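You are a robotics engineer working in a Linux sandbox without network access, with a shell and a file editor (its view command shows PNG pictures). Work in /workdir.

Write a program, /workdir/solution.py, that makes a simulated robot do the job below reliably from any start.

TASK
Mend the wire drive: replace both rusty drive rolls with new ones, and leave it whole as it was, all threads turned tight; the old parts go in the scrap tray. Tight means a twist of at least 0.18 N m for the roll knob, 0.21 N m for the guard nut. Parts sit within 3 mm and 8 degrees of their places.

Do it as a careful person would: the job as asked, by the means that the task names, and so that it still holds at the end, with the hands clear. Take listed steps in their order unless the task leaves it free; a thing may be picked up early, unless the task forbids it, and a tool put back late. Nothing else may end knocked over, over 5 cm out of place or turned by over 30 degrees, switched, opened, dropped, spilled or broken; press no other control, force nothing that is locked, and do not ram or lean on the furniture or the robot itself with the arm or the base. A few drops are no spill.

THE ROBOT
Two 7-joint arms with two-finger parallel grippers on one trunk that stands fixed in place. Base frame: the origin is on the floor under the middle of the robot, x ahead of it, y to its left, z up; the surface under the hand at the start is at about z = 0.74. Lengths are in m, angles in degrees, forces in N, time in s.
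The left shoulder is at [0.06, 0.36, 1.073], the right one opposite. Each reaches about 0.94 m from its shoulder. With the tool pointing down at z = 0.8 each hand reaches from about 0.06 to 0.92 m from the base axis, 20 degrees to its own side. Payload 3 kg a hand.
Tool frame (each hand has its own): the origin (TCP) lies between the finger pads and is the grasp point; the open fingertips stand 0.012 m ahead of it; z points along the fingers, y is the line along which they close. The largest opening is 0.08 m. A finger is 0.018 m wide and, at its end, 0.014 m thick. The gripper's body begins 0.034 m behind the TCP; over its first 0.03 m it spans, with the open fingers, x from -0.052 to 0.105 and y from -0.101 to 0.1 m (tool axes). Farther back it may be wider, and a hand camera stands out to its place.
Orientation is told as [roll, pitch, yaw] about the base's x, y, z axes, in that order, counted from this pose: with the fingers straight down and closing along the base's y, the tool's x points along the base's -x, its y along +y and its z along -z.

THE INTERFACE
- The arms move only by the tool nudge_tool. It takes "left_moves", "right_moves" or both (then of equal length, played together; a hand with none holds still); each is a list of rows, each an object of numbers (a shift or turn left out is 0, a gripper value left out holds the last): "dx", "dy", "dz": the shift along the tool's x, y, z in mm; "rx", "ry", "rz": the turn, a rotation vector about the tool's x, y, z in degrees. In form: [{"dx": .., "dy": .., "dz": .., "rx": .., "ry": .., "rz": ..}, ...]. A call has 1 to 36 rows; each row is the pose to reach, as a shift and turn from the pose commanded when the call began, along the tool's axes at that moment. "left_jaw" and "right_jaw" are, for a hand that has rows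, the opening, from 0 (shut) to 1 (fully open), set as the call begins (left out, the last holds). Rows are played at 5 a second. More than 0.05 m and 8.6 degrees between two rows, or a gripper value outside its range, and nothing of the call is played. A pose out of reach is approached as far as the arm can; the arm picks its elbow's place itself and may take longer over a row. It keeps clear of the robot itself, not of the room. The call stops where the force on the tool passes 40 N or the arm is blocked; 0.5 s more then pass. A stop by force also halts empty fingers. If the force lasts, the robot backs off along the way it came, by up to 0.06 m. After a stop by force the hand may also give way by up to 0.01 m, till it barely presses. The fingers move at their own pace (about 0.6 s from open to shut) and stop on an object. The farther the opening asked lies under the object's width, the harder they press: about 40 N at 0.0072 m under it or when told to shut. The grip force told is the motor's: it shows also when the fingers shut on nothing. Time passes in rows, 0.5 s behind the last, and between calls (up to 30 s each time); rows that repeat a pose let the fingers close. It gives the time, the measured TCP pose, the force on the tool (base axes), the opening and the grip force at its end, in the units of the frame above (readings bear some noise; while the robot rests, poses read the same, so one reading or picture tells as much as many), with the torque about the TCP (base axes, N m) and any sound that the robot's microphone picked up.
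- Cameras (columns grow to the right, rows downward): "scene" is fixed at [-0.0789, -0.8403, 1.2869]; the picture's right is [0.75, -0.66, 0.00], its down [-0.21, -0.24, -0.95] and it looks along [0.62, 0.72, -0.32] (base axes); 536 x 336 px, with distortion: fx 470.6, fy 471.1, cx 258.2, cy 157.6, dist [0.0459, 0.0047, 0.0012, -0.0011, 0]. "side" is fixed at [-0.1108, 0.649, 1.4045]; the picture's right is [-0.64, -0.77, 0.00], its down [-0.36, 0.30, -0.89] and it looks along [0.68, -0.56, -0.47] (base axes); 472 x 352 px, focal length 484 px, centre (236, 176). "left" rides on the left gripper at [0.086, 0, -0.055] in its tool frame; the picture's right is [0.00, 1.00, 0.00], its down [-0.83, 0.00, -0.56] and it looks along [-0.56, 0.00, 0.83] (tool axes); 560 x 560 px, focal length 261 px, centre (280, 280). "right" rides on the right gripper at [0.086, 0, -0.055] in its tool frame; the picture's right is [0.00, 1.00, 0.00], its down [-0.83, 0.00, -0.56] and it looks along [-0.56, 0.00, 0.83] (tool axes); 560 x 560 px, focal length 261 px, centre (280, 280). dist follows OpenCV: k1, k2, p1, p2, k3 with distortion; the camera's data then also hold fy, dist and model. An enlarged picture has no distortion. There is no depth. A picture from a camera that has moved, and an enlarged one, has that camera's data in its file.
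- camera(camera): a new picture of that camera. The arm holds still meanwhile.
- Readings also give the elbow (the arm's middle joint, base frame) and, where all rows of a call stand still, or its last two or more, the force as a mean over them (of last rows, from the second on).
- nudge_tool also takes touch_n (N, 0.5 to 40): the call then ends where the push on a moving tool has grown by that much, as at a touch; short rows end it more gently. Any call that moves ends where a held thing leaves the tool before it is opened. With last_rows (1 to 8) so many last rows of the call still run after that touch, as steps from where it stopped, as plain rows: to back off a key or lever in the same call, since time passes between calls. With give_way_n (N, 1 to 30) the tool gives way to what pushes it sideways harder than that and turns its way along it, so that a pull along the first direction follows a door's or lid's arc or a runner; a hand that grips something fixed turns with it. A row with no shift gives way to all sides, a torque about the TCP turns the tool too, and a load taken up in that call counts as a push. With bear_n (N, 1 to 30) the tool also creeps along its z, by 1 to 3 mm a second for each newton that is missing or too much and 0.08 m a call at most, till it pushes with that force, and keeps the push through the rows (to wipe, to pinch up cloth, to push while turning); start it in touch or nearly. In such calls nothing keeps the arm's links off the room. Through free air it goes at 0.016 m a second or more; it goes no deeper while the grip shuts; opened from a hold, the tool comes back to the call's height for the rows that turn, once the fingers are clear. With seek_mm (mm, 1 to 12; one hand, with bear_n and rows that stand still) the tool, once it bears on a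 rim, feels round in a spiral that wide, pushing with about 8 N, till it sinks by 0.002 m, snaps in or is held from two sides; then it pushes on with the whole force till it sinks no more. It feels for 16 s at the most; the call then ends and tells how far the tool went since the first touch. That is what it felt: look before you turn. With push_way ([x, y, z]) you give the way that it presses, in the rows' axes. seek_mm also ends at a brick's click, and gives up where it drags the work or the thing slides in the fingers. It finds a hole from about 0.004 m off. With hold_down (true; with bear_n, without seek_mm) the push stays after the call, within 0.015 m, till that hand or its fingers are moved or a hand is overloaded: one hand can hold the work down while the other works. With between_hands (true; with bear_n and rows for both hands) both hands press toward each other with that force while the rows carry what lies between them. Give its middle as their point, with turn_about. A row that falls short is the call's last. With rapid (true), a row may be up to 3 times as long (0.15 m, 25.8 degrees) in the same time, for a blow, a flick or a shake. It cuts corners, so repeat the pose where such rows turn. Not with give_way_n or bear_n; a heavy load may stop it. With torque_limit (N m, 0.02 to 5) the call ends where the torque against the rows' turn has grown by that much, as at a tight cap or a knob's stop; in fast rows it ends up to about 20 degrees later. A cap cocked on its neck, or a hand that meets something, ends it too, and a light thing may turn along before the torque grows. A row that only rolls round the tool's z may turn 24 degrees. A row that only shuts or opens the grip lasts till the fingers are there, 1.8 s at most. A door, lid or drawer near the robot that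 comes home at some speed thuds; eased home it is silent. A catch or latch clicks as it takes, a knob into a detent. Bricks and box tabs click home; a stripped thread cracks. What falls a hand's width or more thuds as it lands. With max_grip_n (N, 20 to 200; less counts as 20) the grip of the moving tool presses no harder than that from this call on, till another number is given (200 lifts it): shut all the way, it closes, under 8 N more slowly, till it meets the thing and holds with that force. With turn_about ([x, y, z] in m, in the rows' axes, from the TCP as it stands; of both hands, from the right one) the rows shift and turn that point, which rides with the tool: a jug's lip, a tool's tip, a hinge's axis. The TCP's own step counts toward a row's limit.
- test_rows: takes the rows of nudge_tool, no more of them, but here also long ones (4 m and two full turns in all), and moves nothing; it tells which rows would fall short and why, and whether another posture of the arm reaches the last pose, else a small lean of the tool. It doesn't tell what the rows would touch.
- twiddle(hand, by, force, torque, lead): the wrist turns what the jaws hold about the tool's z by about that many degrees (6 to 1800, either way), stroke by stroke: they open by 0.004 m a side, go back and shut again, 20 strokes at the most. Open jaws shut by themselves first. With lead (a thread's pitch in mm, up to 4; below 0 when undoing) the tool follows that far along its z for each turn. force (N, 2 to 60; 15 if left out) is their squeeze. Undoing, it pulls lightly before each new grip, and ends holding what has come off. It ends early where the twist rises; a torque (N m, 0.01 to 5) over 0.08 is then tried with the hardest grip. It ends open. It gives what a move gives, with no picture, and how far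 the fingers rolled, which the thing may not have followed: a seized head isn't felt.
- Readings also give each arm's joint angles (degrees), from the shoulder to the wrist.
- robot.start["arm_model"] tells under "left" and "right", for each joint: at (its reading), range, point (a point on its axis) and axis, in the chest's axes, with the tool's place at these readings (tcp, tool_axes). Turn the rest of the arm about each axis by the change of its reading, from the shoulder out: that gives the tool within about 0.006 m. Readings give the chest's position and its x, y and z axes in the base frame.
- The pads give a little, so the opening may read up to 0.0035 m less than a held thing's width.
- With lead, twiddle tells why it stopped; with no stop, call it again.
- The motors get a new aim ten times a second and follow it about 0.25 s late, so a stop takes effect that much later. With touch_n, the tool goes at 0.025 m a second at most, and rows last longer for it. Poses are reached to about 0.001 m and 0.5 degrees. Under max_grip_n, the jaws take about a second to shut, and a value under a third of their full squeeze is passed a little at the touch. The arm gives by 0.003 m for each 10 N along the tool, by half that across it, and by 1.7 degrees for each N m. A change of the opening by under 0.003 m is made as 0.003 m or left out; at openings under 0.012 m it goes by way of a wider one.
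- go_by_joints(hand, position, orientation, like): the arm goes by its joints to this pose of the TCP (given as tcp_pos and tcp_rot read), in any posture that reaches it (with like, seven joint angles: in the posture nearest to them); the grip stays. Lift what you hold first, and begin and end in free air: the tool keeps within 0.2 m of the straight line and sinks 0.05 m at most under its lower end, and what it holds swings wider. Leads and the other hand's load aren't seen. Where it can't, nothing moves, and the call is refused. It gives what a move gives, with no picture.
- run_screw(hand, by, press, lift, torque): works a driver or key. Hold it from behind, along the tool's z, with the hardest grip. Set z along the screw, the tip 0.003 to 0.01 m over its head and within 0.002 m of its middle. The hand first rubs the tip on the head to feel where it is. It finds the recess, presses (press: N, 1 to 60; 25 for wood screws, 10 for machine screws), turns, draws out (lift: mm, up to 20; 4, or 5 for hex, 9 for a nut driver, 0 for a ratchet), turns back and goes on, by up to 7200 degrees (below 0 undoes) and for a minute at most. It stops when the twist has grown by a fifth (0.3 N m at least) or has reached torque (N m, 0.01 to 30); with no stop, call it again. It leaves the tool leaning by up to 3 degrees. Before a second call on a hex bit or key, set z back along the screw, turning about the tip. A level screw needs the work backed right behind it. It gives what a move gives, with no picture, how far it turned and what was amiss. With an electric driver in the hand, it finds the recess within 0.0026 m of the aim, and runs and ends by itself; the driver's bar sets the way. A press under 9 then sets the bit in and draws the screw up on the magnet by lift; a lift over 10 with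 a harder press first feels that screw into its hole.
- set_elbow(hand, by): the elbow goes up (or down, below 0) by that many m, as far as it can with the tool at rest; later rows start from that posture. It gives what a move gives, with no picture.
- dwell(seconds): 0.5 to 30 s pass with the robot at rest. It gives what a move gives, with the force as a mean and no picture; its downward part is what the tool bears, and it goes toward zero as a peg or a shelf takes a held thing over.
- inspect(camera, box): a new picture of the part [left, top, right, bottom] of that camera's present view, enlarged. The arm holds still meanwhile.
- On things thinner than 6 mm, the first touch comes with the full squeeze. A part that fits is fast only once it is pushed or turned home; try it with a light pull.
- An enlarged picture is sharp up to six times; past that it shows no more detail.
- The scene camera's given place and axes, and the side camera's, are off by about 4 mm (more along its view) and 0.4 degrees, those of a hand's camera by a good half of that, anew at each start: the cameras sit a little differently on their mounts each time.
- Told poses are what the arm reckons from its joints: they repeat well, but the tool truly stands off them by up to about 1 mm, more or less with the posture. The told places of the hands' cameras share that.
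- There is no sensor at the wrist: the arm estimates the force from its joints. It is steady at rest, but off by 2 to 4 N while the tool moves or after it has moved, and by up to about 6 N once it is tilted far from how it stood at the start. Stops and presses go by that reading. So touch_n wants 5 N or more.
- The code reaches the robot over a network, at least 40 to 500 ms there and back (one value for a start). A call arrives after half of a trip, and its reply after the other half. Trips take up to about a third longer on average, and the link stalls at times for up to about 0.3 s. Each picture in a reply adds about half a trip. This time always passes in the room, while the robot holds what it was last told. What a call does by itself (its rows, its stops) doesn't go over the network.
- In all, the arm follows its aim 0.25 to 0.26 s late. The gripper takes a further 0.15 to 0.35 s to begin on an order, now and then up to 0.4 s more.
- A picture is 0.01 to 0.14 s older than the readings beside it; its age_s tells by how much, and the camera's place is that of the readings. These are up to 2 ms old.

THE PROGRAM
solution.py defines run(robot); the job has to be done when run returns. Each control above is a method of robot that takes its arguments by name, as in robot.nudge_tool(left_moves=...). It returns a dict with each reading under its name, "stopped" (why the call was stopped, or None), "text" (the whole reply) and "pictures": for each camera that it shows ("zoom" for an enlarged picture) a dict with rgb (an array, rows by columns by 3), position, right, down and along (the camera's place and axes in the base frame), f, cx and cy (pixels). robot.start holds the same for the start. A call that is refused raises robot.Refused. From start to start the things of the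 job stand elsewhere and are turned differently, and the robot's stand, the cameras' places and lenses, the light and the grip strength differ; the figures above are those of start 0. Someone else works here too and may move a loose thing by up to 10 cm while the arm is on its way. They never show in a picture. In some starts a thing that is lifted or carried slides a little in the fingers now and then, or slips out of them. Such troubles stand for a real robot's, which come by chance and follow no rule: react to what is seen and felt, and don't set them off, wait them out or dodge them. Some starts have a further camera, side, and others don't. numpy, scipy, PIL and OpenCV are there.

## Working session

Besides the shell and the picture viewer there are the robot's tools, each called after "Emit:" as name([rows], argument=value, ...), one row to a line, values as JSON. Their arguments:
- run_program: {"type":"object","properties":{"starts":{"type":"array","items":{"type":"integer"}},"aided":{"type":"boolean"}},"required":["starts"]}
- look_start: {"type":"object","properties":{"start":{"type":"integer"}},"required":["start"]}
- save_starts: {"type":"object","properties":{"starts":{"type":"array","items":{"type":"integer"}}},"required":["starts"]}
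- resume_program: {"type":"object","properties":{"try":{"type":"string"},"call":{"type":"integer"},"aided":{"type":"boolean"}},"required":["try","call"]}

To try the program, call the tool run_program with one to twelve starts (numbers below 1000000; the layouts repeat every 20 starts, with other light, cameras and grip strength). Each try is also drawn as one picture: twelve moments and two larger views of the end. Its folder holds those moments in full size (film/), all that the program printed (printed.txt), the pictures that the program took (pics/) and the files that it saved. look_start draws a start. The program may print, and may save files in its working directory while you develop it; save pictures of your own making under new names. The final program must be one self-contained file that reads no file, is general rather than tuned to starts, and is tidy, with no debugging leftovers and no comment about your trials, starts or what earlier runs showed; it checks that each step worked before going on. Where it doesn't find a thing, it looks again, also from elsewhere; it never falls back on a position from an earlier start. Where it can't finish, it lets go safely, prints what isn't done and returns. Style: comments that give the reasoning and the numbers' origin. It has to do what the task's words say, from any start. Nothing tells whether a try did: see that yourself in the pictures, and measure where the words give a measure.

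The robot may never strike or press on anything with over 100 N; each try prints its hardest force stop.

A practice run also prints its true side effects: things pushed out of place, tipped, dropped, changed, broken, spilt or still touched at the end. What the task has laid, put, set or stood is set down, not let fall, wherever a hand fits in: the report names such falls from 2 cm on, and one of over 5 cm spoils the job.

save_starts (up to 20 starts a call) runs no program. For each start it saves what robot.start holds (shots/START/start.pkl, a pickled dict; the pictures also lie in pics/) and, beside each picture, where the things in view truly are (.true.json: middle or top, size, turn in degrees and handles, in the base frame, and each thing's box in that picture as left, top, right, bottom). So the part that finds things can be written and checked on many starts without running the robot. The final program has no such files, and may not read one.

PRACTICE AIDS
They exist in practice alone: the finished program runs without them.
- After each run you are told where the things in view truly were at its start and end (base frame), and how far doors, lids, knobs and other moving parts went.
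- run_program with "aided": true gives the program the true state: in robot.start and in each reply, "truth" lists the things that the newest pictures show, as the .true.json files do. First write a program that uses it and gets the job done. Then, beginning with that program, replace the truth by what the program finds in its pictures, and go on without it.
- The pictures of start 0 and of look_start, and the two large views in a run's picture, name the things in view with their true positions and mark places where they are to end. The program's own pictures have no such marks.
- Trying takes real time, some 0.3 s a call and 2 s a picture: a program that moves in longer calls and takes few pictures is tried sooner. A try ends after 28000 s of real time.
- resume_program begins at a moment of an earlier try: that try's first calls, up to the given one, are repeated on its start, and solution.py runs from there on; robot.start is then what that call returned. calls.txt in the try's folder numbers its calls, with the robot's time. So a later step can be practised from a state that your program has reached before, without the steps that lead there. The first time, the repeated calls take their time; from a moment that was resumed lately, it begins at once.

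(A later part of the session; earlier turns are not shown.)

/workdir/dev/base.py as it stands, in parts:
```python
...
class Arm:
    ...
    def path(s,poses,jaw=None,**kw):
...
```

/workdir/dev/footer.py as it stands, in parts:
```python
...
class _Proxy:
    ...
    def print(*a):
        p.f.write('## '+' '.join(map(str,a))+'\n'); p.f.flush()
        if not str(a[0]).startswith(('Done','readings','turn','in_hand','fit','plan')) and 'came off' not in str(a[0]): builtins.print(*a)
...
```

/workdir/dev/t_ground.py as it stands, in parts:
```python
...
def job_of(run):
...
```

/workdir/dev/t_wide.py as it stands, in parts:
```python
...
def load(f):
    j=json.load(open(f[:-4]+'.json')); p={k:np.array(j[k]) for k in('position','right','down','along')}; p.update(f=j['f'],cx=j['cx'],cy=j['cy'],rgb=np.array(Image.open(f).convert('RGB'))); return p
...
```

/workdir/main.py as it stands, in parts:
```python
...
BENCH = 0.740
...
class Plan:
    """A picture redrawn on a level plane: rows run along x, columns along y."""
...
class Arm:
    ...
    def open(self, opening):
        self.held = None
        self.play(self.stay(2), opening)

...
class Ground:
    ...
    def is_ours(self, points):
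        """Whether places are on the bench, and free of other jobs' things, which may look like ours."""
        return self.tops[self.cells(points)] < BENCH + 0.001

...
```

```bash
cd /workdir && sed -n 1100,1700p main.py
```

```text
            # 45 mm of bare bench leaves room for the fingers at this part and at its neighbours.
            merit = 20 * np.minimum(hand, 0.02) + 10 * np.minimum(bare, 0.045) - 0.5 * way - 0.001 * abs(turn)
            merit[(hand < 0.006) | (bare < 0.012) | ~arm.reaches(places, axes)] = -np.inf
            best = max(best, (merit.max(), tuple(spots[merit.argmax()]), yaw))
        if best[0] == -np.inf:
            raise Unfinished(f"there is no bare place for the {arm.held.kind.name}")
        return np.array(best[1]), best[2]

    # ------------------------------------------------------------ taking and setting down

    def sits_straight(self, arm):
        """Whether the held part is still where it was gripped; also reads a new roll's turn.

        The camera sees it at a low angle, so sinking shifts its mark as sliding does, and
        a tilt of a few degrees spoils the circle.
        """
        kind, picture = arm.held.kind, arm.look_at_held()
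        xy = fit_circle(picture, np.zeros(2), -kind.grip, kind.mark, kind.shade, 0.009)
        if xy is None or np.linalg.norm(xy) > 0.0035:
            return False
        if kind is NEW_ROLL:
            self.gripped_turn = square_direction(picture, xy, -kind.grip)
        return True

    def close_on(self, arm, part, yaw, opening):
        """Come down round a part and shut the fingers; tells whether they hold it."""
        self.use(arm)
        arm.travel(part.xy, np.clip(arm.aim[2], part.top + 0.05, max(TRAVEL, part.top + HOVER)), yaw, opening)
        # Feel the way from over the tallest loose thing, in case one has been moved here;
        # the fingertips stand 12 mm ahead, and as much again is left for a fast move's end.
        arm.move(at(part.xy, max(part.top + 0.02, BENCH + GUARD.height + 0.024)))
        if not arm.lower(part.top + part.kind.grip, 10):
            arm.shut()
            if arm.grips(part.kind.width):
                return True
            arm.open(opening)
        arm.rise(part.top)
        return False

    def pick_up(self, arm, part):
        """Take a loose part from wherever it is now, with the other arm's help if need be."""
        kind = part.kind
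        if self.active.held:
            self.set_aside(self.active)     # a fresh grip puts it straight again
        for attempt in range(2 * TRIES):
            if attempt == TRIES and self.guard_may_hinder(part):    # it may have been moved into the way
                self.shift_guard()
            taker = arm if arm.stretch(part.xy) < REACH else self.nearest_arm(part.xy)
            expected, yaw = part.xy, self.grip_yaw(taker, part)
            if yaw is None or taker.stretch(part.xy) > REACH or not self.measure(taker, part, yaw):
                self.recover(part)
            yaw = self.grip_yaw(taker, part)
            # If it has moved, look again: the camera is calibrated for a look from straight above.
            if (distance(part.xy, expected) > 0.012 or yaw is None
                    or not self.close_on(taker, part, yaw, kind.width + 0.016)):
                continue
            taker.take(part)
            self.gripped_turn = part.direction - taker.measured_yaw
            taker.move(at(taker.aim, part.top + 0.03), step=0.02)
            if taker is arm:
                return
            self.set_aside(taker, arm)
        raise Unfinished(f"the {kind.name} could not be picked up")

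    def set_down(self, arm, xy, yaw, foot, leeway=SLIDE):
        """Lower the held part till it touches and let go; False if that is over `leeway` early."""
        part, grip = arm.held, arm.grip
        z = foot + arm.hang(grip.lean)
        # Feel the way down from over the tallest loose thing, in case one has been moved here.
        arm.travel(xy, z + GUARD.height + 0.012, yaw, lean=grip.lean)
        arm.lower(z - 0.008, 6)     # a part that has slid up in the fingers touches late
        if arm.position[2] > z + leeway:
            arm.move(at(arm.aim, z + GUARD.height + 0.012), step=0.02)
            return False
        points = arm.position + grip.points @ arm.measured_axes.T
        part.xy, part.foot = (points.min(0) + points.max(0))[:2] / 2, foot
        part.direction = arm.measured_yaw + self.gripped_turn
        arm.open(grip.width + (0.020 if part.kind is GUARD else 0.010))
        arm.rise(max(points[:, 2].max(), TRAY_RIM))
        return True

    def set_aside(self, arm, other=None, avoid=()):
        """Lay the held part on the bench, where the `other` arm reaches it too."""
        # If it touches early at one bare place after another, it has slid in the fingers.
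        for leeway in (SLIDE, SLIDE, 2 * SLIDE, 3 * SLIDE):
            xy, yaw = self.free_spot(arm, other, avoid)
            avoid = (*avoid, xy)
            try:
                if self.set_down(arm, xy, yaw, BENCH, leeway):
                    return
            except Blocked:
                if not arm.held:    # else it was the way to this place, and another may do
                    raise
        raise Unfinished(f"the {arm.held.kind.name} could not be set down")

    def guard_may_hinder(self, part):
        return part is not self.guard and self.guard.loose

    def under_guard(self, part):
        """Whether a part lies under the loose guard, or within 20 mm: a finger's room."""
        offset = np.abs(turned(part.xy - self.guard.xy, -self.guard.direction))
        near = (offset < (np.array([GUARD.length, GUARD.width]) + part.kind.width) / 2 + 0.02).all()
        return self.guard_may_hinder(part) and near and part.top < self.guard.top

    def shift_guard(self):
        """Set the loose guard down at another bare place; gives the place where it stood."""
        arm, vacated = self.post.arm, self.guard.xy

        def step():
            self.pick_up(arm, self.guard)
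            self.set_aside(arm, avoid=(vacated, self.guard.xy))
            return True
        print("Moving the guard out of the way.")
        self.persist(self.guard, step)
        return vacated

    # ------------------------------------------------------------ when a part falls

    def plan_grip(self, part, middle, axes):
        """The arm, the hand's pose and the grip that bring a part nearest to upright, if any."""
        kind, room, solid = part.kind, self.room(part), part.kind.solid
        hands = {width: hand_points(width, width + 0.014) for width in (kind.width, kind.height)}
        best = (-300,)      # a grip that is worth less has failed twice, or has no room
        for width, point, own_axes, drawback in ways_to_grip(kind):
            position, tool = middle + axes @ point, axes @ own_axes
            if tool[2, 2] > -0.45 or abs(tool[2, 1]) > 0.65:    # leans over 63, or 40 sideways
                continue
            # The map may be 2 mm wrong, and the hand goes by feel; but room comes first.
            gap = 1000 * room(position + hands[width] @ tool.T)
            if gap < -2:
                continue
            points = (solid - point) @ own_axes
            merit, pitch = best_rest(kind, points, own_axes)
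            merit += 2 * min(gap, 8) - 250 * (gap < 2) - 1000 * drawback - 20 * abs(tool[2, 1]) - 40 * tool[2, 2]
            merit -= 150 * sum(distance(position, place) < 0.03 and angle_between(tool, failed) < 25
                               for place, failed in part.failed_grips)
            for arm in self.arms:
                angles = tool_angles(tool, np.mean(arm.yaws))
                total = merit - 10 * arm.stretch(position[:2])
                if total > best[0] and arm.yaws[0] < angles[2] < arm.yaws[1] and arm.reaches(position, tool):
                    best = total, arm, position, angles, Grip(width, points, (0.0, pitch))
        return best[1:]

    def drag(self, part, middle, axes):
        """Press shut fingers on a part that lies too close to a wall, and draw it 40 mm away."""
        arm, room = self.nearest_arm(middle[:2]), self.room(part)
        solid = middle + part.kind.solid @ axes.T
        top = solid[:, 2].max()
        way = max(np.insert(0.04 * unit(np.arange(0, 360, 15)).T, 2, 0, axis=1),
                  key=lambda way: sum(room(solid + share * way + 0.003 * Z) for share in (0.25, 0.5, 1)))
        path = at(middle, top + 0.012) + np.outer((0, 0.5, 1), way)[:, None]
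        gap, yaw = max((room(path + hand_points(0.0, 0.0) @ tool_axes((0, 0, yaw)).T).min(), yaw)
                       for yaw in np.arange(arm.yaws[0] + 5, arm.yaws[1], 10))
        if gap < 0.002 or arm.stretch(middle[:2]) > REACH:
            raise Unfinished(f"the {part.kind.name} lies where no hand gets at it")
        self.use(arm)
        arm.travel(middle[:2], top + 0.04, yaw, 0.0, over=max(top, POST_TOP))
        if arm.lower(top - 0.01, 6):
            arm.play(arm.stay(3) + arm.line(arm.aim + way, step=0.004), bear_n=5)
        arm.rise(top)

    def fetch(self, part, middle, axes):
        """Take a part however it lies, and set it on bare bench, nearer to upright."""
        plan = self.plan_grip(part, middle, axes)
        if not plan:
            return self.drag(part, middle, axes)
        arm, position, angles, grip = plan
        lean, tool = tuple(angles[:2]), tool_axes(angles)
        top = (middle + part.kind.solid @ axes.T)[:, 2].max()
        # Straight down, but the last stretch along the pads' faces, so that they pass the part.
        way = Z - tool[2, 1] * tool[:, 1]
        near = position + way * (min(top - position[2], 0.03) + 0.02) / way[2]
        self.use(arm)
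        over = max(top, POST_TOP)
        arm.travel(near[:2], over + HEADROOM + arm.hang(lean), angles[2], grip.width + 0.014, lean, over)
        if not arm.feel(near, 10):
            arm.feel(position, 10)
        if distance(arm.position, position) < 0.004:
            arm.shut()
            if arm.grips(grip.width):
                arm.take(part, grip)
                if not arm.feel(arm.aim + 0.025 * Z, 15):   # it might be caught
                    self.set_aside(arm)
                    return
            arm.open(grip.width + 0.014)
        part.failed_grips.append((position, tool))
        arm.rise(over)

    def recover(self, part):
        """Find a part that isn't where it was, and see that it stands upright and at hand."""
        kind, part.lost = part.kind, True
        for attempt in range(2 * TRIES):
            if self.active.held:
                self.set_aside(self.active)
            if attempt == TRIES and self.guard_may_hinder(part):
                self.shift_guard()
            middle, axes = self.locate(part)
            part.xy, part.foot = middle[:2], middle[2] + kind.crown - kind.height
            part.direction = np.degrees(np.arctan2(axes[1, 0], axes[0, 0]))
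            upright = axes[2, 2] > 0.95         # within 18 degrees, which the fit may be off
            stud = next((stud for stud in (self.post, *self.shafts) if stud.fastener is part), None)
            floor = TRAY_FLOOR if kind is OLD_ROLL and self.in_tray(part.xy) else BENCH
            if upright and stud and distance(part.xy, stud.xy) < 0.003:     # the thread may have caught
                part.xy = stud.xy
                self.unscrew(stud)
                continue
            if self.under_guard(part):      # lifting the part would tip it over
                self.shift_guard()
                continue
            if upright and abs(part.foot - floor) < 0.0035:
                part.foot = floor
                # The guard is moved as well if it may have come down over other parts.
                plan = (middle + kind.solid @ axes.T) * (1, 1, 0) + (BENCH + 0.002) * Z
                if self.at_hand(part) and (kind is not GUARD or self.room(part)(plan) > 0.02):
                    part.lost = False
                    return
            self.fetch(part, middle, axes)
        raise Unfinished(f"the {kind.name} could not be put right")

    def persist(self, part, step):
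        """Run a step that carries a part, and again whenever the part falls or isn't got home."""
        blocks = 0
        for _ in range(3 * TRIES):
            try:
                if part.lost:
                    self.recover(part)
                if step():
                    return
            except (Dropped, Blocked) as trouble:
                blocks += isinstance(trouble, Blocked)
                if blocks == 3:
                    raise
                print(f"Trying again, for {trouble}.")
                arm = self.active
                if isinstance(trouble, Dropped):
                    arm.held, part.xy, part.loose, part.lost = None, arm.position[:2], True, True
                arm.rise(POST_TOP)
        raise Unfinished(f"the {part.kind.name} could not be put in its place")

    # ------------------------------------------------------------ threads

    def stroke_ends(self, stud):
        """Yaws at which an undoing stroke begins and ends. On a knob the fingers would
        meet the post beyond 60 degrees from across the drive; the nut stands free."""
        sweep = 60 if stud.fastener.kind is KNOB else 80
        middle = self.cross_yaw(stud.arm)
        return max(middle - sweep, stud.arm.yaws[0]), min(middle + sweep, stud.arm.yaws[1])

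    def swing_back(self, stud, z, yaw):
        """Open by 4 mm a side and roll back for a new grip (a rolling row may turn 24)."""
        arm, point = stud.arm, at(stud.xy, z)
        arm.held = None
        wait = [(point, (0, 0, arm.yaw))] * 2
        count = int(np.ceil(abs(yaw - arm.yaw) / 21))
        roll = [(point, (0, 0, angle)) for angle in np.linspace(arm.yaw, yaw, count + 1)[1:]]
        if arm.play(wait + roll, stud.fastener.kind.width + 0.008):
            raise Blocked(f"the fingers met something at the {stud.name}")
        arm.trim(0.4)

    def lifts_off(self, arm, z):
        """Pull 5 mm above z. On its thread the part stays and the arm gives, with about 15 N."""
        arm.play(arm.line(at(arm.aim, z + 0.005)) * 2)
        return arm.position[2] > z + 0.003

    def unscrew(self, stud):
        """Turn the nut or knob off its stud and lift it away."""
        arm, part = stud.arm, stud.fastener
        kind = part.kind
        begin, end = self.stroke_ends(stud)
        lead = kind.pitch * (end - begin) / 360
        z = part.top + kind.grip
        if not self.close_on(arm, part, begin, kind.width + 0.010):
            raise Blocked(f"the {kind.name} on the {stud.name} could not be gripped")
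        stud.xy, turns, part.lost = part.xy, 0.0, True
        # Twice the thread's length leaves room for slipping pads.
        while turns < 2 * THREAD_TURNS:
            first = None
            if turns < 0.8:
                arm.shut()
                first = arm.position[:2], arm.measured_yaw
            # The stroke ends in a light pull, which lifts the part once it is free.
            poses = arm.line(at(stud.xy, z + lead + 0.003), end, turn_step=21)
            arm.play(arm.stay(2) + poses, 0.0, max_grip_n=GRIP)
            if not arm.grips(kind.width):
                raise Dropped(f"the {kind.name} on the {stud.name} is no longer in the fingers")
            turns += (end - begin) / 360
            z += lead
            if arm.position[2] > z + 0.0015 and self.lifts_off(arm, z + 0.002):
                break
            if first:
                # The gripped part pulls the hand onto its axis along the closing line;
                # two such lines cross on the axis, in the arm's own reckoning.
                ways = np.array([unit(first[1] + 90), unit(arm.measured_yaw + 90)])
                if abs(np.linalg.det(ways)) > 0.5:
                    stud.xy = np.linalg.solve(ways, [ways[0] @ first[0], ways[1] @ arm.position[:2]])
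            self.swing_back(stud, z, begin)
        else:
            raise Unfinished(f"the {kind.name} does not come off the {stud.name}")
        arm.take(part)
        print(f"The {kind.name} came off the {stud.name} after {turns:.1f} turns.")

    def thread_on(self, stud):
        """Set the held nut or knob on its stud and run it down; tells whether it is home."""
        arm, part = stud.arm, stud.fastener
        kind = part.kind
        end, begin = self.stroke_ends(stud)
        lead = kind.pitch * (begin - end) / 360
        seated = stud.seat + kind.height + kind.grip
        z = seated + THREAD_TURNS * kind.pitch
        if not self.slide_on(arm, stud.xy, begin, z):
            return False
        z = arm.position[2]
        arm.play(arm.line(at(stud.xy, z - lead - 0.001), end, turn_step=15))
        z -= lead
        if self.lifts_off(arm, z):
            arm.move(at(arm.aim, TRAVEL), step=0.02)
            return False
        turns, part.xy, part.lost = (begin - end) / 360, stud.xy, True
        while turns < 2 * THREAD_TURNS:
            self.swing_back(stud, z, begin)
            z = max(z - lead, seated)
            # Near the seat go slowly: a stop comes 0.25 s late, and there the twist grows by
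            # 0.015 N m a degree. Limits under 0.3 N m would trip on the reading's noise.
            near = turns + (begin - end) / 360 > THREAD_TURNS - 0.2
            poses = arm.line(at(stud.xy, z - 0.0005), end, turn_step=8 if near else 21)
            stopped = arm.play(arm.stay(2) + poses, 0.0, max_grip_n=GRIP,
                               torque_limit=0.3 if near else 0.45)
            turns += (begin - arm.measured_yaw) / 360
            if (stopped or turns > THREAD_TURNS + 0.2) and self.tighten(stud, z):
                break
        else:
            raise Unfinished(f"the {kind.name} on the {stud.name} does not get tight")
        part.foot, part.loose, part.lost = stud.seat, False, False
        if turns < THREAD_TURNS - 1:
            print(f"The {kind.name} binds after only {turns:.1f} turns; starting it again.")
            part.foot = z - kind.grip - kind.height
            self.unscrew(stud)
            return False
        arm.rise(part.top)
        return True

    def tighten(self, stud, z):
        """Turn on in small steps till the measured twist is enough; False if it isn't."""
        arm, kind = stud.arm, stud.fastener.kind
        end, begin = self.stroke_ends(stud)
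        point = at(stud.xy, z)
        self.swing_back(stud, z, begin)
        # The reading's offset depends on the way the joints last turned: take it turning on.
        arm.play(arm.line(point, begin - 6))
        rest = arm.read("wrist_torque")[2]
        arm.shut()
        # One reading scatters by 0.08 N m, so the twist is the mean of four, and the aim
        # lies 0.2 N m over the task's figure. If the pads slip first, half that margin will do.
        readings, twist = [], 0.0
        while arm.yaw - 3 > end and twist < kind.tight + 0.2:
            arm.play(arm.line(point, arm.yaw - 3))
            readings.append(arm.read("wrist_torque")[2] - rest)
            twist = max(twist, sum(readings[-4:]) / 4)
            if len(readings) == 6 and twist < 0.08:     # it still runs free
                break
        arm.open(kind.width + 0.008)
        if twist < kind.tight + 0.1:
            return False
        print(f"The {kind.name} on the {stud.name} is tight: {twist:.2f} N m.")
        return True

    # ------------------------------------------------------------ fitting

    def slide_on(self, arm, xy, yaw, z):
        """Lower the held part over a stud till the TCP is at z; tells whether it got there."""
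        # The stud's tip stands at most 23 mm over the foot of a part that is in its place.
        reach_in = 0.003 if arm.held.kind.pitch else 0.023 if arm.held.kind is NEW_ROLL else 0.015
        arm.travel(xy, z + reach_in + 0.012, yaw)
        # If two fresh grips look no better, the light is the likelier cause: go on by feel.
        if not self.sits_straight(arm) and arm.held.fresh_grips < 2:
            print(f"The {arm.held.kind.name} does not look straight in the fingers; taking a fresh grip.")
            arm.held.fresh_grips += 1
            return False
        if arm.held.kind is NEW_ROLL:       # the shafts' flats are square to the drive
            yaw = nearest_turn(self.along - self.gripped_turn, 90, yaw)
        above = at(xy, z + reach_in + 0.003)
        arm.move(above, yaw, step=0.005)
        arm.settle(above)
        arm.lower(z - 0.005)
        if arm.position[2] > z + 0.0018:        # it stands on the rim: feel for the hole
            arm.play(arm.stay(2), bear_n=8, seek_mm=3)
            if arm.position[2] > z + 0.0018:
                arm.lower(z - 0.005)
        if abs(arm.position[2] - z) < 0.0025:
            return True
        arm.move(at(arm.aim, z + reach_in + 0.012), step=0.005)
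        return False

    def fit_part(self, arm, part, stud, yaw, foot):
        """Put the held roll or guard over a stud and let go of it."""
        kind = part.kind
        if not self.slide_on(arm, stud.xy, yaw, foot + kind.height + kind.grip):
            return False
        arm.open(kind.width + (0.020 if kind is GUARD else 0.008))
        part.xy, part.foot, part.loose = stud.xy, foot, False
        arm.rise(part.top)
        return True

    def lift_off(self, arm, part, stud):
        """Take hold of a roll or the guard where it sits on its stud."""
        part.xy = stud.xy
        if not self.close_on(arm, part, self.cross_yaw(arm), part.kind.width + 0.012):
            raise Blocked(f"the {part.kind.name} on the {stud.name} could not be gripped")
        arm.take(part)
        self.gripped_turn = 0.0

    def view_tray(self, arm):
        """Update the tray's place from above it; gives the middles of the rolls in it."""
        self.use(arm)
        for height in (0.03, 0.03, 0.15, 0.15):
            expected = self.tray
            arm.travel(arm.within_reach(expected, EASY_REACH), TRAVEL + height, self.cross_yaw(arm))
            picture = arm.look()
            trays = spot_trays(picture, expected, 0.3)
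            if trays:
                self.tray, self.tray_direction = min(trays, key=lambda tray: distance(tray[0], expected))
                if distance(self.tray, expected) < 0.02:
                    return [xy for xy in spot_parts(picture, OLD_ROLL, self.tray, 0.1, TRAY_FLOOR, None)
                            if self.in_tray(xy)]
        raise Unfinished("the scrap tray is not to be found")

    def lay_in_tray(self, arm):
        """Lay the held roll in the tray, beside any that is there; tells whether it lies there."""
        roll = arm.held
        there = self.view_tray(arm)
        others = [other for other in self.old_rolls if other is not roll and other.foot == TRAY_FLOOR]
        for other, xy in zip(others, there):
            other.xy = xy
        # The floor measures 126 by 106 mm; a roll keeps 7 mm from the walls.
        places = self.tray + turned(np.mgrid[-0.036:0.037:0.006, -0.026:0.027:0.0065].reshape(2, -1).T,
                                    self.tray_direction)
        gaps = np.min([np.linalg.norm(places - other.xy, axis=1) for other in others] + [np.ones(len(places))], 0)
        hand, room = hand_points(OLD_ROLL.width, OLD_ROLL.width + 0.010), self.room(roll)
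        points = np.insert(places, 2, TRAY_FLOOR + arm.hang(UPRIGHT), axis=1)[:, None]
        best = (-np.inf,)
        for yaw in np.arange(nearest_turn(self.tray_direction, 10, arm.yaws[0] + 5), arm.yaws[1], 10):
            merit = (10 * np.minimum(gaps, 0.048) + np.minimum(room(points + hand @ tool_axes((0, 0, yaw)).T), 0.008)
                     - 0.02 * arm.stretch(places) - 1e-5 * abs(yaw - arm.yaw) - (arm.stretch(places) > REACH))
            best = max(best, (merit.max(), tuple(places[merit.argmax()]), yaw))
        if best[0] < 0 or not self.set_down(arm, np.array(best[1]), best[2], TRAY_FLOOR):
            return False
        if len(self.view_tray(arm)) > len(there):
            return True
        return self.in_tray(self.locate(roll)[0][:2])

    # ------------------------------------------------------------ the steps

    def take_off(self, part, stud):
        """Take a nut, a knob or the guard off its stud and set it on the bench."""
        def step():
            if part is self.guard and not part.loose:
                self.lift_off(stud.arm, part, stud)
            elif not part.loose:
                if not self.measure(stud.arm, part, self.cross_yaw(stud.arm)):
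                    return False
                self.unscrew(stud)
            if self.active.held:
                self.set_aside(self.active)
            return True
        self.persist(part, step)

    def scrap_roll(self, shaft, roll):
        def step():
            arm = self.arm_for(roll.xy, self.tray)
            if not roll.loose:
                self.lift_off(arm if arm.stretch(shaft.xy) < REACH else shaft.arm, roll, shaft)
            if self.active.held and self.active is not arm:
                self.set_aside(self.active, arm)
            if not arm.held:
                self.pick_up(arm, roll)
            return self.lay_in_tray(arm)
        try:
            self.persist(roll, step)
        except Unfinished:      # if it has fallen into the tray and can't be got at, it may stay
            if self.active.held or not self.in_tray(self.locate(roll)[0][:2]):
                raise
        roll.loose = False

    def check_tray(self):
        """Someone else works here too, so see at the end that both rusty rolls are still scrapped."""
        there = self.view_tray(self.nearest_arm(self.tray))
        if len(there) >= len(self.old_rolls):
            return
        for shaft, roll in zip(self.shafts, self.old_rolls):
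            if all(distance(roll.xy, xy) > 0.015 for xy in there) and not self.in_tray(self.locate(roll)[0][:2]):
                roll.loose = roll.lost = True
                self.scrap_roll(shaft, roll)

    def fit_roll(self, shaft):
        # The nearest roll, unless the other one spares passing a roll from arm to arm.
        def passes(roll, shaft):
            return int(self.arm_for(roll.xy, shaft.xy).stretch(roll.xy) > REACH)

        def cost(roll):
            others = [(r, s) for r in self.new_rolls if r.loose and r is not roll
                      for s in self.shafts if s is not shaft]
            return passes(roll, shaft) + sum(passes(*other) for other in others) + distance(roll.xy, shaft.xy)
        roll = min((roll for roll in self.new_rolls if roll.loose), key=cost)

        def step():
            arm = self.arm_for(roll.xy, shaft.xy)
            self.pick_up(arm, roll)
            yaw = nearest_turn(self.along - self.gripped_turn, 90, self.cross_yaw(arm))
            return self.fit_part(arm, roll, shaft, yaw, ROLL_SEAT)
        self.persist(roll, step)

    def fit_guard(self):
        arm = self.post.arm

        def step():
            self.pick_up(arm, self.guard)
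            if not self.fit_part(arm, self.guard, self.post, self.cross_yaw(arm), DECK):
                return False
            self.guard.direction = self.along
            return True
        self.persist(self.guard, step)

    def fit_fastener(self, stud):
        def step():
            self.pick_up(stud.arm, stud.fastener)
            return self.thread_on(stud)
        self.persist(stud.fastener, step)

    def steps(self):
        """(what, how) in order: the leaflet backward, then forward."""
        steps = [("take off the guard nut", lambda: self.take_off(self.post.fastener, self.post)),
                 ("take off the guard", lambda: self.take_off(self.guard, self.post))]
        for i, name in enumerate(("left", "right")):
            steps.append((f"take off the {name} knob",
                          lambda i=i: self.take_off(self.shafts[i].fastener, self.shafts[i])))
            steps.append((f"scrap the {name} rusty roll",
                          lambda i=i: self.scrap_roll(self.shafts[i], self.old_rolls[i])))
        for i, name in ((1, "right"), (0, "left")):
            steps.append((f"fit the {name} new roll", lambda i=i: self.fit_roll(self.shafts[i])))
        for i, name in enumerate(("left", "right")):
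            steps.append((f"screw on the {name} knob", lambda i=i: self.fit_fastener(self.shafts[i])))
        return [("find the parts", self.survey), *steps, ("put back the guard", self.fit_guard),
                ("screw on the guard nut", lambda: self.fit_fastener(self.post)),
                ("check the scrap tray", self.check_tray)]

    def stand_clear(self):
        """Set down whatever is still held and take both hands away."""
        for arm in self.arms:
            try:
                if arm.held:
                    self.set_aside(arm)
            except (Unfinished, self.robot.Refused) as trouble:
                print(f"The {arm.side} hand could not set its part down: {trouble}")
            try:
                if arm.held:
                    arm.lower(BENCH, 6)
                if arm.read("grasp_force") > 5:
                    arm.open(arm.read("opening") + 0.008)
                arm.held = None
                self.rest(arm)
            except (Unfinished, self.robot.Refused) as trouble:
                print(f"The {arm.side} hand could not draw back: {trouble}")


def run(robot):
    job = Job(robot)
    steps = job.steps()
    try:
        while steps:
            steps[0][1]()
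            print("Done:", steps.pop(0)[0])
    except (Unfinished, robot.Refused) as trouble:
        print(f"Stopped: {trouble}.")
        print("Not done:", "; ".join(what for what, _ in steps))
    finally:
        job.stand_clear()
```

```bash
cd /workdir && sed -n 805,832p main.py; ls; ls dev; ls -d tries/044* 2>/dev/null | head -20; cat dev/x_under.py; cat dev/footer.py
```

```text
        return self.tops[self.cells(points)] < BENCH + 0.001

    def paint(self, tops, middle, direction, points, top):
        """Draw in the outline of points that are given from a middle and a direction."""
        cells = (middle + turned(np.asarray(points)[:, :2], direction) - self.corner) / self.STEP
        cv2.fillConvexPoly(tops, cv2.convexHull(np.round(cells)[:, ::-1].astype(np.int32)), top)

    def clearance(self, tops):
        """A function that tells how far a set of points stays, sideways, from all that is as high."""
        levels = np.unique(tops)
        layers = [(tops < level).astype(np.uint8) for level in (*levels, np.inf)]
        gaps = np.array([cv2.distanceTransform(free, cv2.DIST_L2, 5) - cv2.distanceTransform(1 - free, cv2.DIST_L2, 5)
                         for free in layers])

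        def room(points):
            layer = np.searchsorted(levels, points[..., 2] - 0.0005)
            return self.STEP * np.clip(gaps[(layer, *self.cells(points))].min(-1), -100, 100)
        return room


# ---------------------------------------------------------------- the job

@dataclass(eq=False)
class Stud:
    """The post or a shaft, with the arm that works there and the nut or knob that is on it."""
    name: str
    xy: np.ndarray
    seat: float                 # foot of the nut or knob when it is tight
dev
main.py
pics
runs
shots
solution.py
start0
v
base.py
cols.py
ends.py
footer.py
lg.sh
main_v1.py
main_v2.py
main_v3.py
main_v4.py
main_v5.py
main_v6.py
mask.py
mont.py
ortho.py
picof.py
st.sh
study.py
summ.py
t1.py
t2.py
t3.py
t_blue.py
t_blue2.py
t_col.py
t_fine.py
t_fit.py
t_ground.py
t_nook.py
t_plan.py
t_survey.py
t_wide.py
unused.py
x_drag.py
x_drive.py
x_fall.py
x_flip.py
x_juggle.py
x_lift.py
x_phase.py
x_post.py
x_twist.py
x_under.py


def run(robot):
    job=Job(robot)
    rng=np.random.default_rng(int(1e4*abs(robot.start['left_tcp_pos'][0])+1e5*abs(robot.start['right_tcp_pos'][1])))
    for what,how in job.steps()[:4]: how()
    parts=[job.shafts[0].fastener]*3+[job.new_rolls[int(rng.integers(2))]]
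    modes=['hidden','edge','stale']; rng.shuffle(modes); modes.append('edge'); out=[]
    for part,mode in zip(parts,modes):
        guard=job.guard; arm=job.post.arm; old=[None]
        def put():
            job.pick_up(arm,guard); old[0]=guard.xy,guard.direction
            job.parts.remove(part); room=job.room(guard); job.parts.append(part)
            off={'hidden':rng.uniform(0,.008),'edge':.0275+part.kind.width/2-rng.uniform(.002,.012),'stale':.0275+part.kind.width/2+.003}[mode]
            best=(-9,)
            for turn in range(-80,81,10):
                yaw=job.cross_yaw(arm)+turn
                if not arm.yaws[0]<yaw<arm.yaws[1]: continue
                for sg in(1,-1):
                    for al in (-.04,0,.04) if mode=='hidden' else (-.04,.04):
                        xy=part.xy+sg*off*unit(yaw+90)+al*unit(yaw)
                        if arm.stretch(xy)>REACH: continue
                        ax=tool_axes((0,0,yaw)); p=at(xy,BENCH+arm.hang(UPRIGHT))
                        g=min(room((p+arm.grip.points@ax.T)*(1,1,0)+(BENCH+.002)*Z),room(p+hand_points(.055,.08)@ax.T))
                        best=max(best,(g,tuple(xy),yaw))
            if best[0]<.004: job.set_aside(arm); old[0]=None; return True
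            if not job.set_down(arm,np.array(best[1]),best[2],BENCH): return False
            return True
        try:
            job.persist(guard,put)
            if old[0] is None: out.append('%s/%s:skipped'%(part.kind.name,mode)); continue
            print('readings CASE',part.kind.name,mode,robot.n); n0=robot.n
            if mode=='stale': guard.xy=guard.xy+.08*(guard.xy-part.xy)/distance(guard.xy,part.xy)
            else: part.xy=part.xy+.07*(part.xy-guard.xy+(0,1e-4))/distance(guard.xy,part.xy+(0,1e-4))
            def step():
                a=job.nearest_arm(part.xy); job.pick_up(a,part); job.set_aside(a); return True
            job.persist(part,step); out.append('%s/%s:%d-%d'%(part.kind.name,mode,n0,robot.n))
            if mode=='stale': job.shift_guard()
        except (Unfinished,robot.Refused) as e:
            out.append('[%s/%s FAIL@%d %s]'%(part.kind.name,mode,robot.n,e)); job.stand_clear()
    print('; '.join(out))
    job.stand_clear()


# ---- development only
_run=run
class _Proxy:
    def __init__(s,robot):
        s._r=robot; s.start=robot.start; s.Refused=robot.Refused; s.n=0; s.f=open('log.txt','w'); s.t={}
        if 'left' not in s.start.get('pictures',{}) or 'right' not in s.start['pictures']:
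            s.start=dict(robot.dwell(seconds=0.5)); s.start['pictures']={c:robot.camera(camera=c)['pictures'][c] for c in('left','right')}
    def __getattr__(s,name):
        fn=getattr(s._r,name)
        def call(**k):
            import inspect as I
            r=fn(**k); s.n+=1; s.last=r
            h='left' if ('left_moves' in k or k.get('camera')=='left') else 'right' if ('right_moves' in k or k.get('camera')=='right') else s.h
            s.h=h
            who='/'.join(f.function for f in I.stack()[1:5][::-1] if f.function not in('play','<lambda>'))
            o={a:(round(b,3) if isinstance(b,float) else b) for a,b in k.items() if 'moves' not in a and a not in('camera','max_grip_n','seconds')}
            ex=[l for l in r['text'].split('\n') if not any(l.startswith(w) for w in ['left','right','chest','clock','stopped']) and 'times;' not in l]
            tr=''
            cur={}
            for t in r.get('truth',[]):
                if 'centre' in t and any(w in t['name'] for w in ['roll','guard','scrap']):
                    key=(t['name'],tuple(t['centre']),t['yaw'],t['tilt']); cur[key]=1
                    if key not in s.t: tr+=' <%s %s y%.0f t%s>'%(t['name'].replace(' drive','').replace(' ','_'),','.join('%.0f'%(1000*v) for v in t['centre']),t['yaw'],t['tilt'])
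            s.t.update(cur)
            if 'clock' not in r:
                s.f.write('%d %s %s %s%s\n'%(s.n,h[0].upper(),who,name,tr)); s.f.flush(); return r
            s.f.write('%d %.0fs %s %s %s p%s r%s F%s Tz%.2f o%.1f/%.0f %s %s%s\n'%(s.n,r['clock'],h[0].upper(),who,o or '',','.join('%.1f'%(1000*v) for v in r[h+'_tcp_pos']),','.join('%.1f'%v for v in r[h+'_tcp_rot']),','.join('%.0f'%v for v in r[h+'_wrist_force']),r[h+'_wrist_torque'][2],1000*r[h+'_opening'],r[h+'_grasp_force'],('STOP['+r['stopped'][:400].replace('the commanded pose','cp').replace('the force on the tool changed by as much as was asked; cp now lies on the row\'s line, as far along as the tool got','touch')+']') if r['stopped'] else '',ex or '',tr)); s.f.flush()
            return r
        return call
def run(robot):
    global print
    import builtins,time
    p=_Proxy(robot); t0=time.time()
    def print(*a):
        p.f.write('## '+' '.join(map(str,a))+'\n'); p.f.flush()
        if not str(a[0]).startswith(('Done','readings','turn','in_hand','fit','plan')) and 'came off' not in str(a[0]): builtins.print(*a)
    oc=Job.calibrate
    def cal(s,arm,part,yaw):
        r=oc(s,arm,part,yaw); p.f.write('## calib %s %s %s %s\n'%(arm.side,r,arm.camera_shift,part.xy)); return r
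    Job.calibrate=cal
    om=Job.measure
    def me(s,arm,part,yaw):
        r=om(s,arm,part,yaw); p.f.write('## measure %s %s %s dir %.1f\n'%(part.kind.name,r,np.round(part.xy*1000,1),part.direction)); return r
    Job.measure=me
    ou=Job.unscrew
    def un(s,stud):
        r=ou(s,stud); p.f.write('## felt axis %s along %.2f\n'%(np.round(stud.xy*1000,1),s.along)); return r
    Job.unscrew=un
    op=Job.plan_grip
    def pg(s,part,middle,axes):
        r=op(s,part,middle,axes); p.f.write('## plan %s\n'%(((r[0].side,np.round(r[1]*1000),np.round(r[2]),r[3].lean) if r else None),)); return r
    Job.plan_grip=pg
    os_=Job.study
    def st(s,part,xy):
        r=os_(s,part,xy); p.f.write('## fit %s at %s: %s\n'%(part.kind.name,np.round(xy*1000),r and (np.round(r[0]*1000),np.round(r[1][:,2],2)))); return r
    Job.study=st
    try: _run(p)
    finally:
        Job.calibrate=oc; Job.measure=om; Job.unscrew=ou; Job.plan_grip=op; Job.study=os_
        builtins.print('real',round(time.time()-t0))
```

```bash
cd /workdir && ls runs | tail -16; cat dev/t_ground.py; cat dev/picof.py; ls runs/044_start14 runs/044_start14/pics | head -30; grep -n "fit guard\|FAIL\|## " runs/044_start14/log.txt | tail -30
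```

```text
040_start10
040_start16
040_start17
040_start2
040_start4
040_start7
041_start10
041_start14
041_start3
041_start6
042_start10
043_start10
044_start10
044_start14
044_start3
044_start6
import sys,json,glob,pickle,re; sys.path.insert(0,'/workdir')
from main import *
from PIL import Image
def job_of(run):
    s=int(run.split('start')[1])%20
    fs=sorted(f for f in glob.glob('/workdir/runs/%s/pics/*.png'%run) if '/000_' not in f)[:2]
    ps=[]
    for f in fs:
        j=json.load(open(f[:-4]+'.json')); p={k:np.array(j[k]) for k in('position','right','down','along')}; p.update(f=j['f'],cx=j['cx'],cy=j['cy'],rgb=np.array(Image.open(f).convert('RGB'))); ps.append(p)
    class R: pass
    r=R(); r.start=pickle.load(open('/workdir/shots/%d/start.pkl'%s,'rb')); job=Job(r)
    it=iter(ps*3)
    for a in job.arms:
        a.move=lambda *a,**k:None
        a.look=lambda *x,a=a:(ps[0] if (ps[0]['position'][1]>0)==(a.sign>0) else ps[1])
    import main
    job.measure=lambda *a:True; og=main.guard_direction; main.guard_direction=lambda *a:90.
    job.survey(); main.guard_direction=og
    return job,ps
if __name__=='__main__':
    ims=[]
    for run in sys.argv[1:]:
        job,ps=job_of(run); keep={}
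        oc=job.ground.clearance; job.ground.clearance=lambda t:(keep.update(t=t),oc(t))[1]
        job.room(None); t=keep['t']
        im=cv2.applyColorMap(np.clip((t-BENCH)*1500+(t>BENCH)*30,0,255).astype(np.uint8),cv2.COLORMAP_VIRIDIS)[170:520,100:600][::-1,::-1].copy()
        cv2.putText(im,run,(5,340),0,.5,(255,255,255)); ims.append(im)
        print(run,[(np.round(r.xy,3).tolist(),[job.grip_yaw(a,r) for a in job.arms if a.stretch(r.xy)<REACH]) for r in job.new_rolls])
    while len(ims)%3: ims.append(ims[0]*0)
    cv2.imwrite('/workdir/v/m.png',np.vstack([np.hstack(ims[i:i+3]) for i in range(0,len(ims),3)]))
import sys,glob,re,os
def pics(run):
    """call number -> picture path"""
    d=glob.glob('runs/'+run)[0]
    calls=[int(l.split()[0]) for l in open(d+'/calls.txt') if l.split()[-1] in('camera','inspect')]
    fs=sorted((f for f in glob.glob(d+'/pics/*.png') if not os.path.basename(f).startswith('000_')),key=lambda f:int(os.path.basename(f).split('_')[0]))
    return dict(zip(calls,fs))
if __name__=='__main__':
    p=pics(sys.argv[1]); print(' '.join(p[int(n)] for n in sys.argv[2:]))
runs/044_start14:
calls.txt
film
film.png
log.txt
pics
printed.txt
solution.py

runs/044_start14/pics:
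000_left.json
000_left.png
000_right.json
000_right.png
000_scene.json
000_scene.png
000_side.json
000_side.png
003_left.json
003_left.png
004_right.json
004_right.png
010_zoom.json
010_zoom.png
014_zoom.json
014_zoom.png
016_zoom.json
016_zoom.png
019_zoom.json
019_zoom.png
554:## fit roll knob at [ 594. -356.]: None
563:## fit roll knob at [ 683. -356.]: None
566:## Moving the guard out of the way.
570:## measure guard False [487.6 234.4] dir 19.3
590:## fit guard at [488. 234.]: (array([559., 197., 763.]), array([ 0.01, -0.03,  1.  ]))
591:## plan ('left', array([559., 197., 780.]), array([ 2., -0., 20.]), (0.0, 0.0))
615:## fit guard at [450. 169.]: (array([452., 169., 762.]), array([0., 0., 1.]))
623:## measure guard True [452.1 169.9] dir -91.1
632:## Trying again, for the guard slipped out of the right hand.
645:## fit guard at [451. 170.]: None
657:## fit guard at [379. 163.]: None
675:## fit guard at [701. 118.]: None
687:## fit guard at [ 701. -129.]: None
703:## fit guard at [700.  72.]: None
717:## fit guard at [ 566. -456.]: None
729:## fit guard at [702. -84.]: None
745:## fit guard at [451. 170.]: None
757:## fit guard at [379. 163.]: None
775:## fit guard at [702. 118.]: None
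789:## fit guard at [703.  69.]: None
804:## fit guard at [ 563. -458.]: None
816:## fit guard at [704. -84.]: None
832:## fit guard at [451. 170.]: None
844:## fit guard at [379. 163.]: None
862:## fit guard at [700. 118.]: None
874:## fit guard at [ 700. -129.]: None
890:## fit guard at [700.  72.]: None
904:## fit guard at [ 566. -456.]: None
916:## fit guard at [703. -83.]: None
922:## roll knob/edge:155-338; [roll knob/stale FAIL@672 the guard is not to be found]; [roll knob/hidden FAIL@753 the guard is not to be found]; [new roll/edge FAIL@846 the guard is not to be found]
```

```bash
cd /workdir && cat > dev/t_front.py <<'E'
import sys; sys.path.insert(0,'/workdir'); sys.path.insert(0,'/workdir/dev')
from t_ground import *
ims=[]
for run in sys.argv[1:]:
    job,ps=job_of(run); g=job.ground
    ours=g.tops<BENCH+.001
    i,j=np.nonzero(ours)
    print(run,'ours x %.3f..%.3f y %.3f..%.3f'%(g.corner[0]+i.min()*g.STEP,g.corner[0]+i.max()*g.STEP,g.corner[1]+j.min()*g.STEP,g.corner[1]+j.max()*g.STEP), 'cam',[np.round(p['position'],3).tolist() for p in ps], g.is_ours(np.array([.359,.164,0])))
    pl=np.maximum(*[Plan(p,g.MIDDLE,BENCH,g.HALF,g.STEP).rgb for p in ps])
    pl[~ours]=(pl[~ours]*.5+(100,0,100)).astype(np.uint8)
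    ims.append(pl[120:520][::-1,::-1,::-1])
cv2.imwrite('/workdir/v/m.png',np.vstack(ims))
E
python dev/t_front.py 044_start14 044_start3 044_start6; python - <<'E'
import json,glob
for s in range(20):
    t=json.load(open(glob.glob('/workdir/shots/%d/**/*scene*.true.json'%s,recursive=True)[0]))
    if s==0: print(type(t), [x['name'] for x in (t if isinstance(t,list) else t['things'])])
E
```

```text
044_start14 ours x 0.360..1.048 y -0.582..0.300 cam [[0.455, 0.179, 1.155], [0.454, -0.18, 1.155]] True
044_start3 ours x 0.360..1.050 y -0.586..0.306 cam [[0.454, 0.18, 1.155], [0.455, -0.18, 1.155]] True
044_start6 ours x 0.352..1.062 y -0.588..0.414 cam [[0.454, 0.18, 1.156], [0.455, -0.18, 1.154]] True
<class 'dict'> ['new drive roll', 'new drive roll', 'roll guard', 'guard nut', 'rusty drive roll', 'rusty drive roll', 'scrap tray', 'star knob', 'stop pin', 'stop pin', 'scrap tray', 'star knob', 'stop pin', 'stop pin', 'stop pin', 'stop pin']
```

View /workdir/v/m.png

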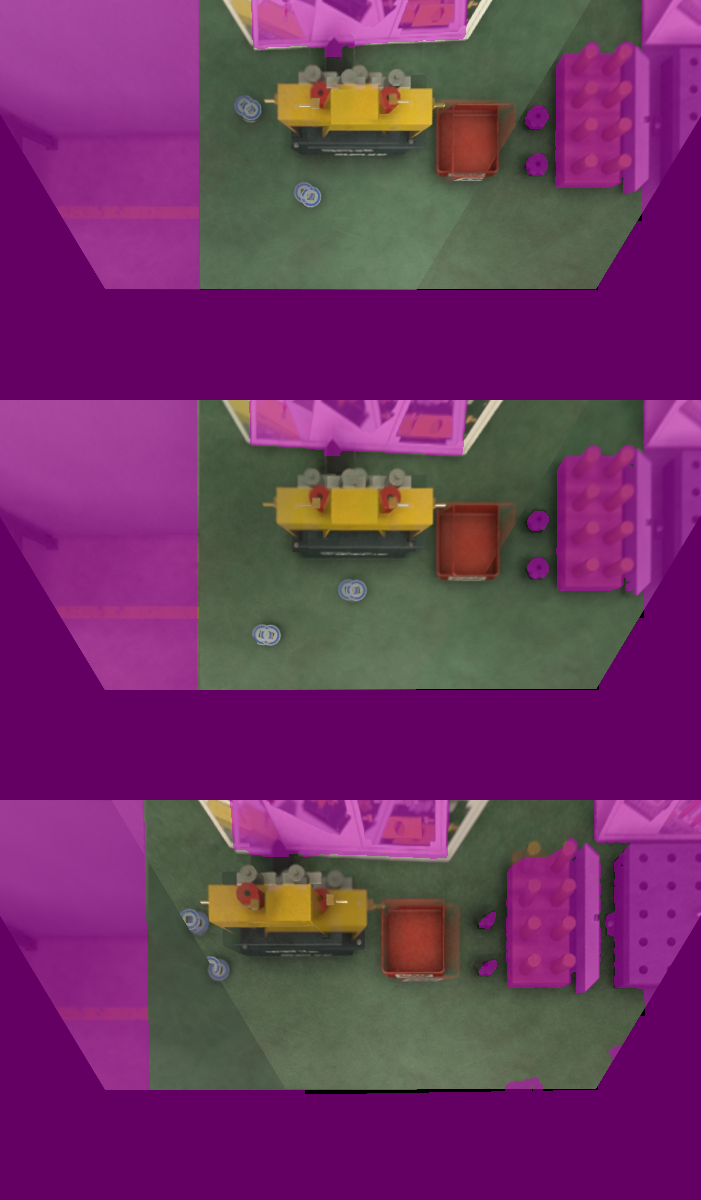

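```bash
cd /workdir && cat > dev/t_edge.py <<'E'
import sys; sys.path.insert(0,'/workdir'); sys.path.insert(0,'/workdir/dev')
from main import *
import pickle
ims=[]
for s in range(20):
    st=pickle.load(open('/workdir/shots/%d/start.pkl'%s,'rb'))
    p=st['pictures']['scene']
    pl=Plan(p,(0.45,0),BENCH,0.6,0.004).rgb.copy()
    for x in (0.2,0.3,0.36):
        r=int(round((x-(0.45-0.6))/0.004)); pl[r,::6]=(255,0,255)
    ims.append(pl[60:260][::-1,::-1,::-1])
cv2.imwrite('/workdir/v/m.png',np.vstack([np.hstack(ims[i:i+4]) for i in range(0,20,4)]))
E
python dev/t_edge.py
```

```text
(no output)
```

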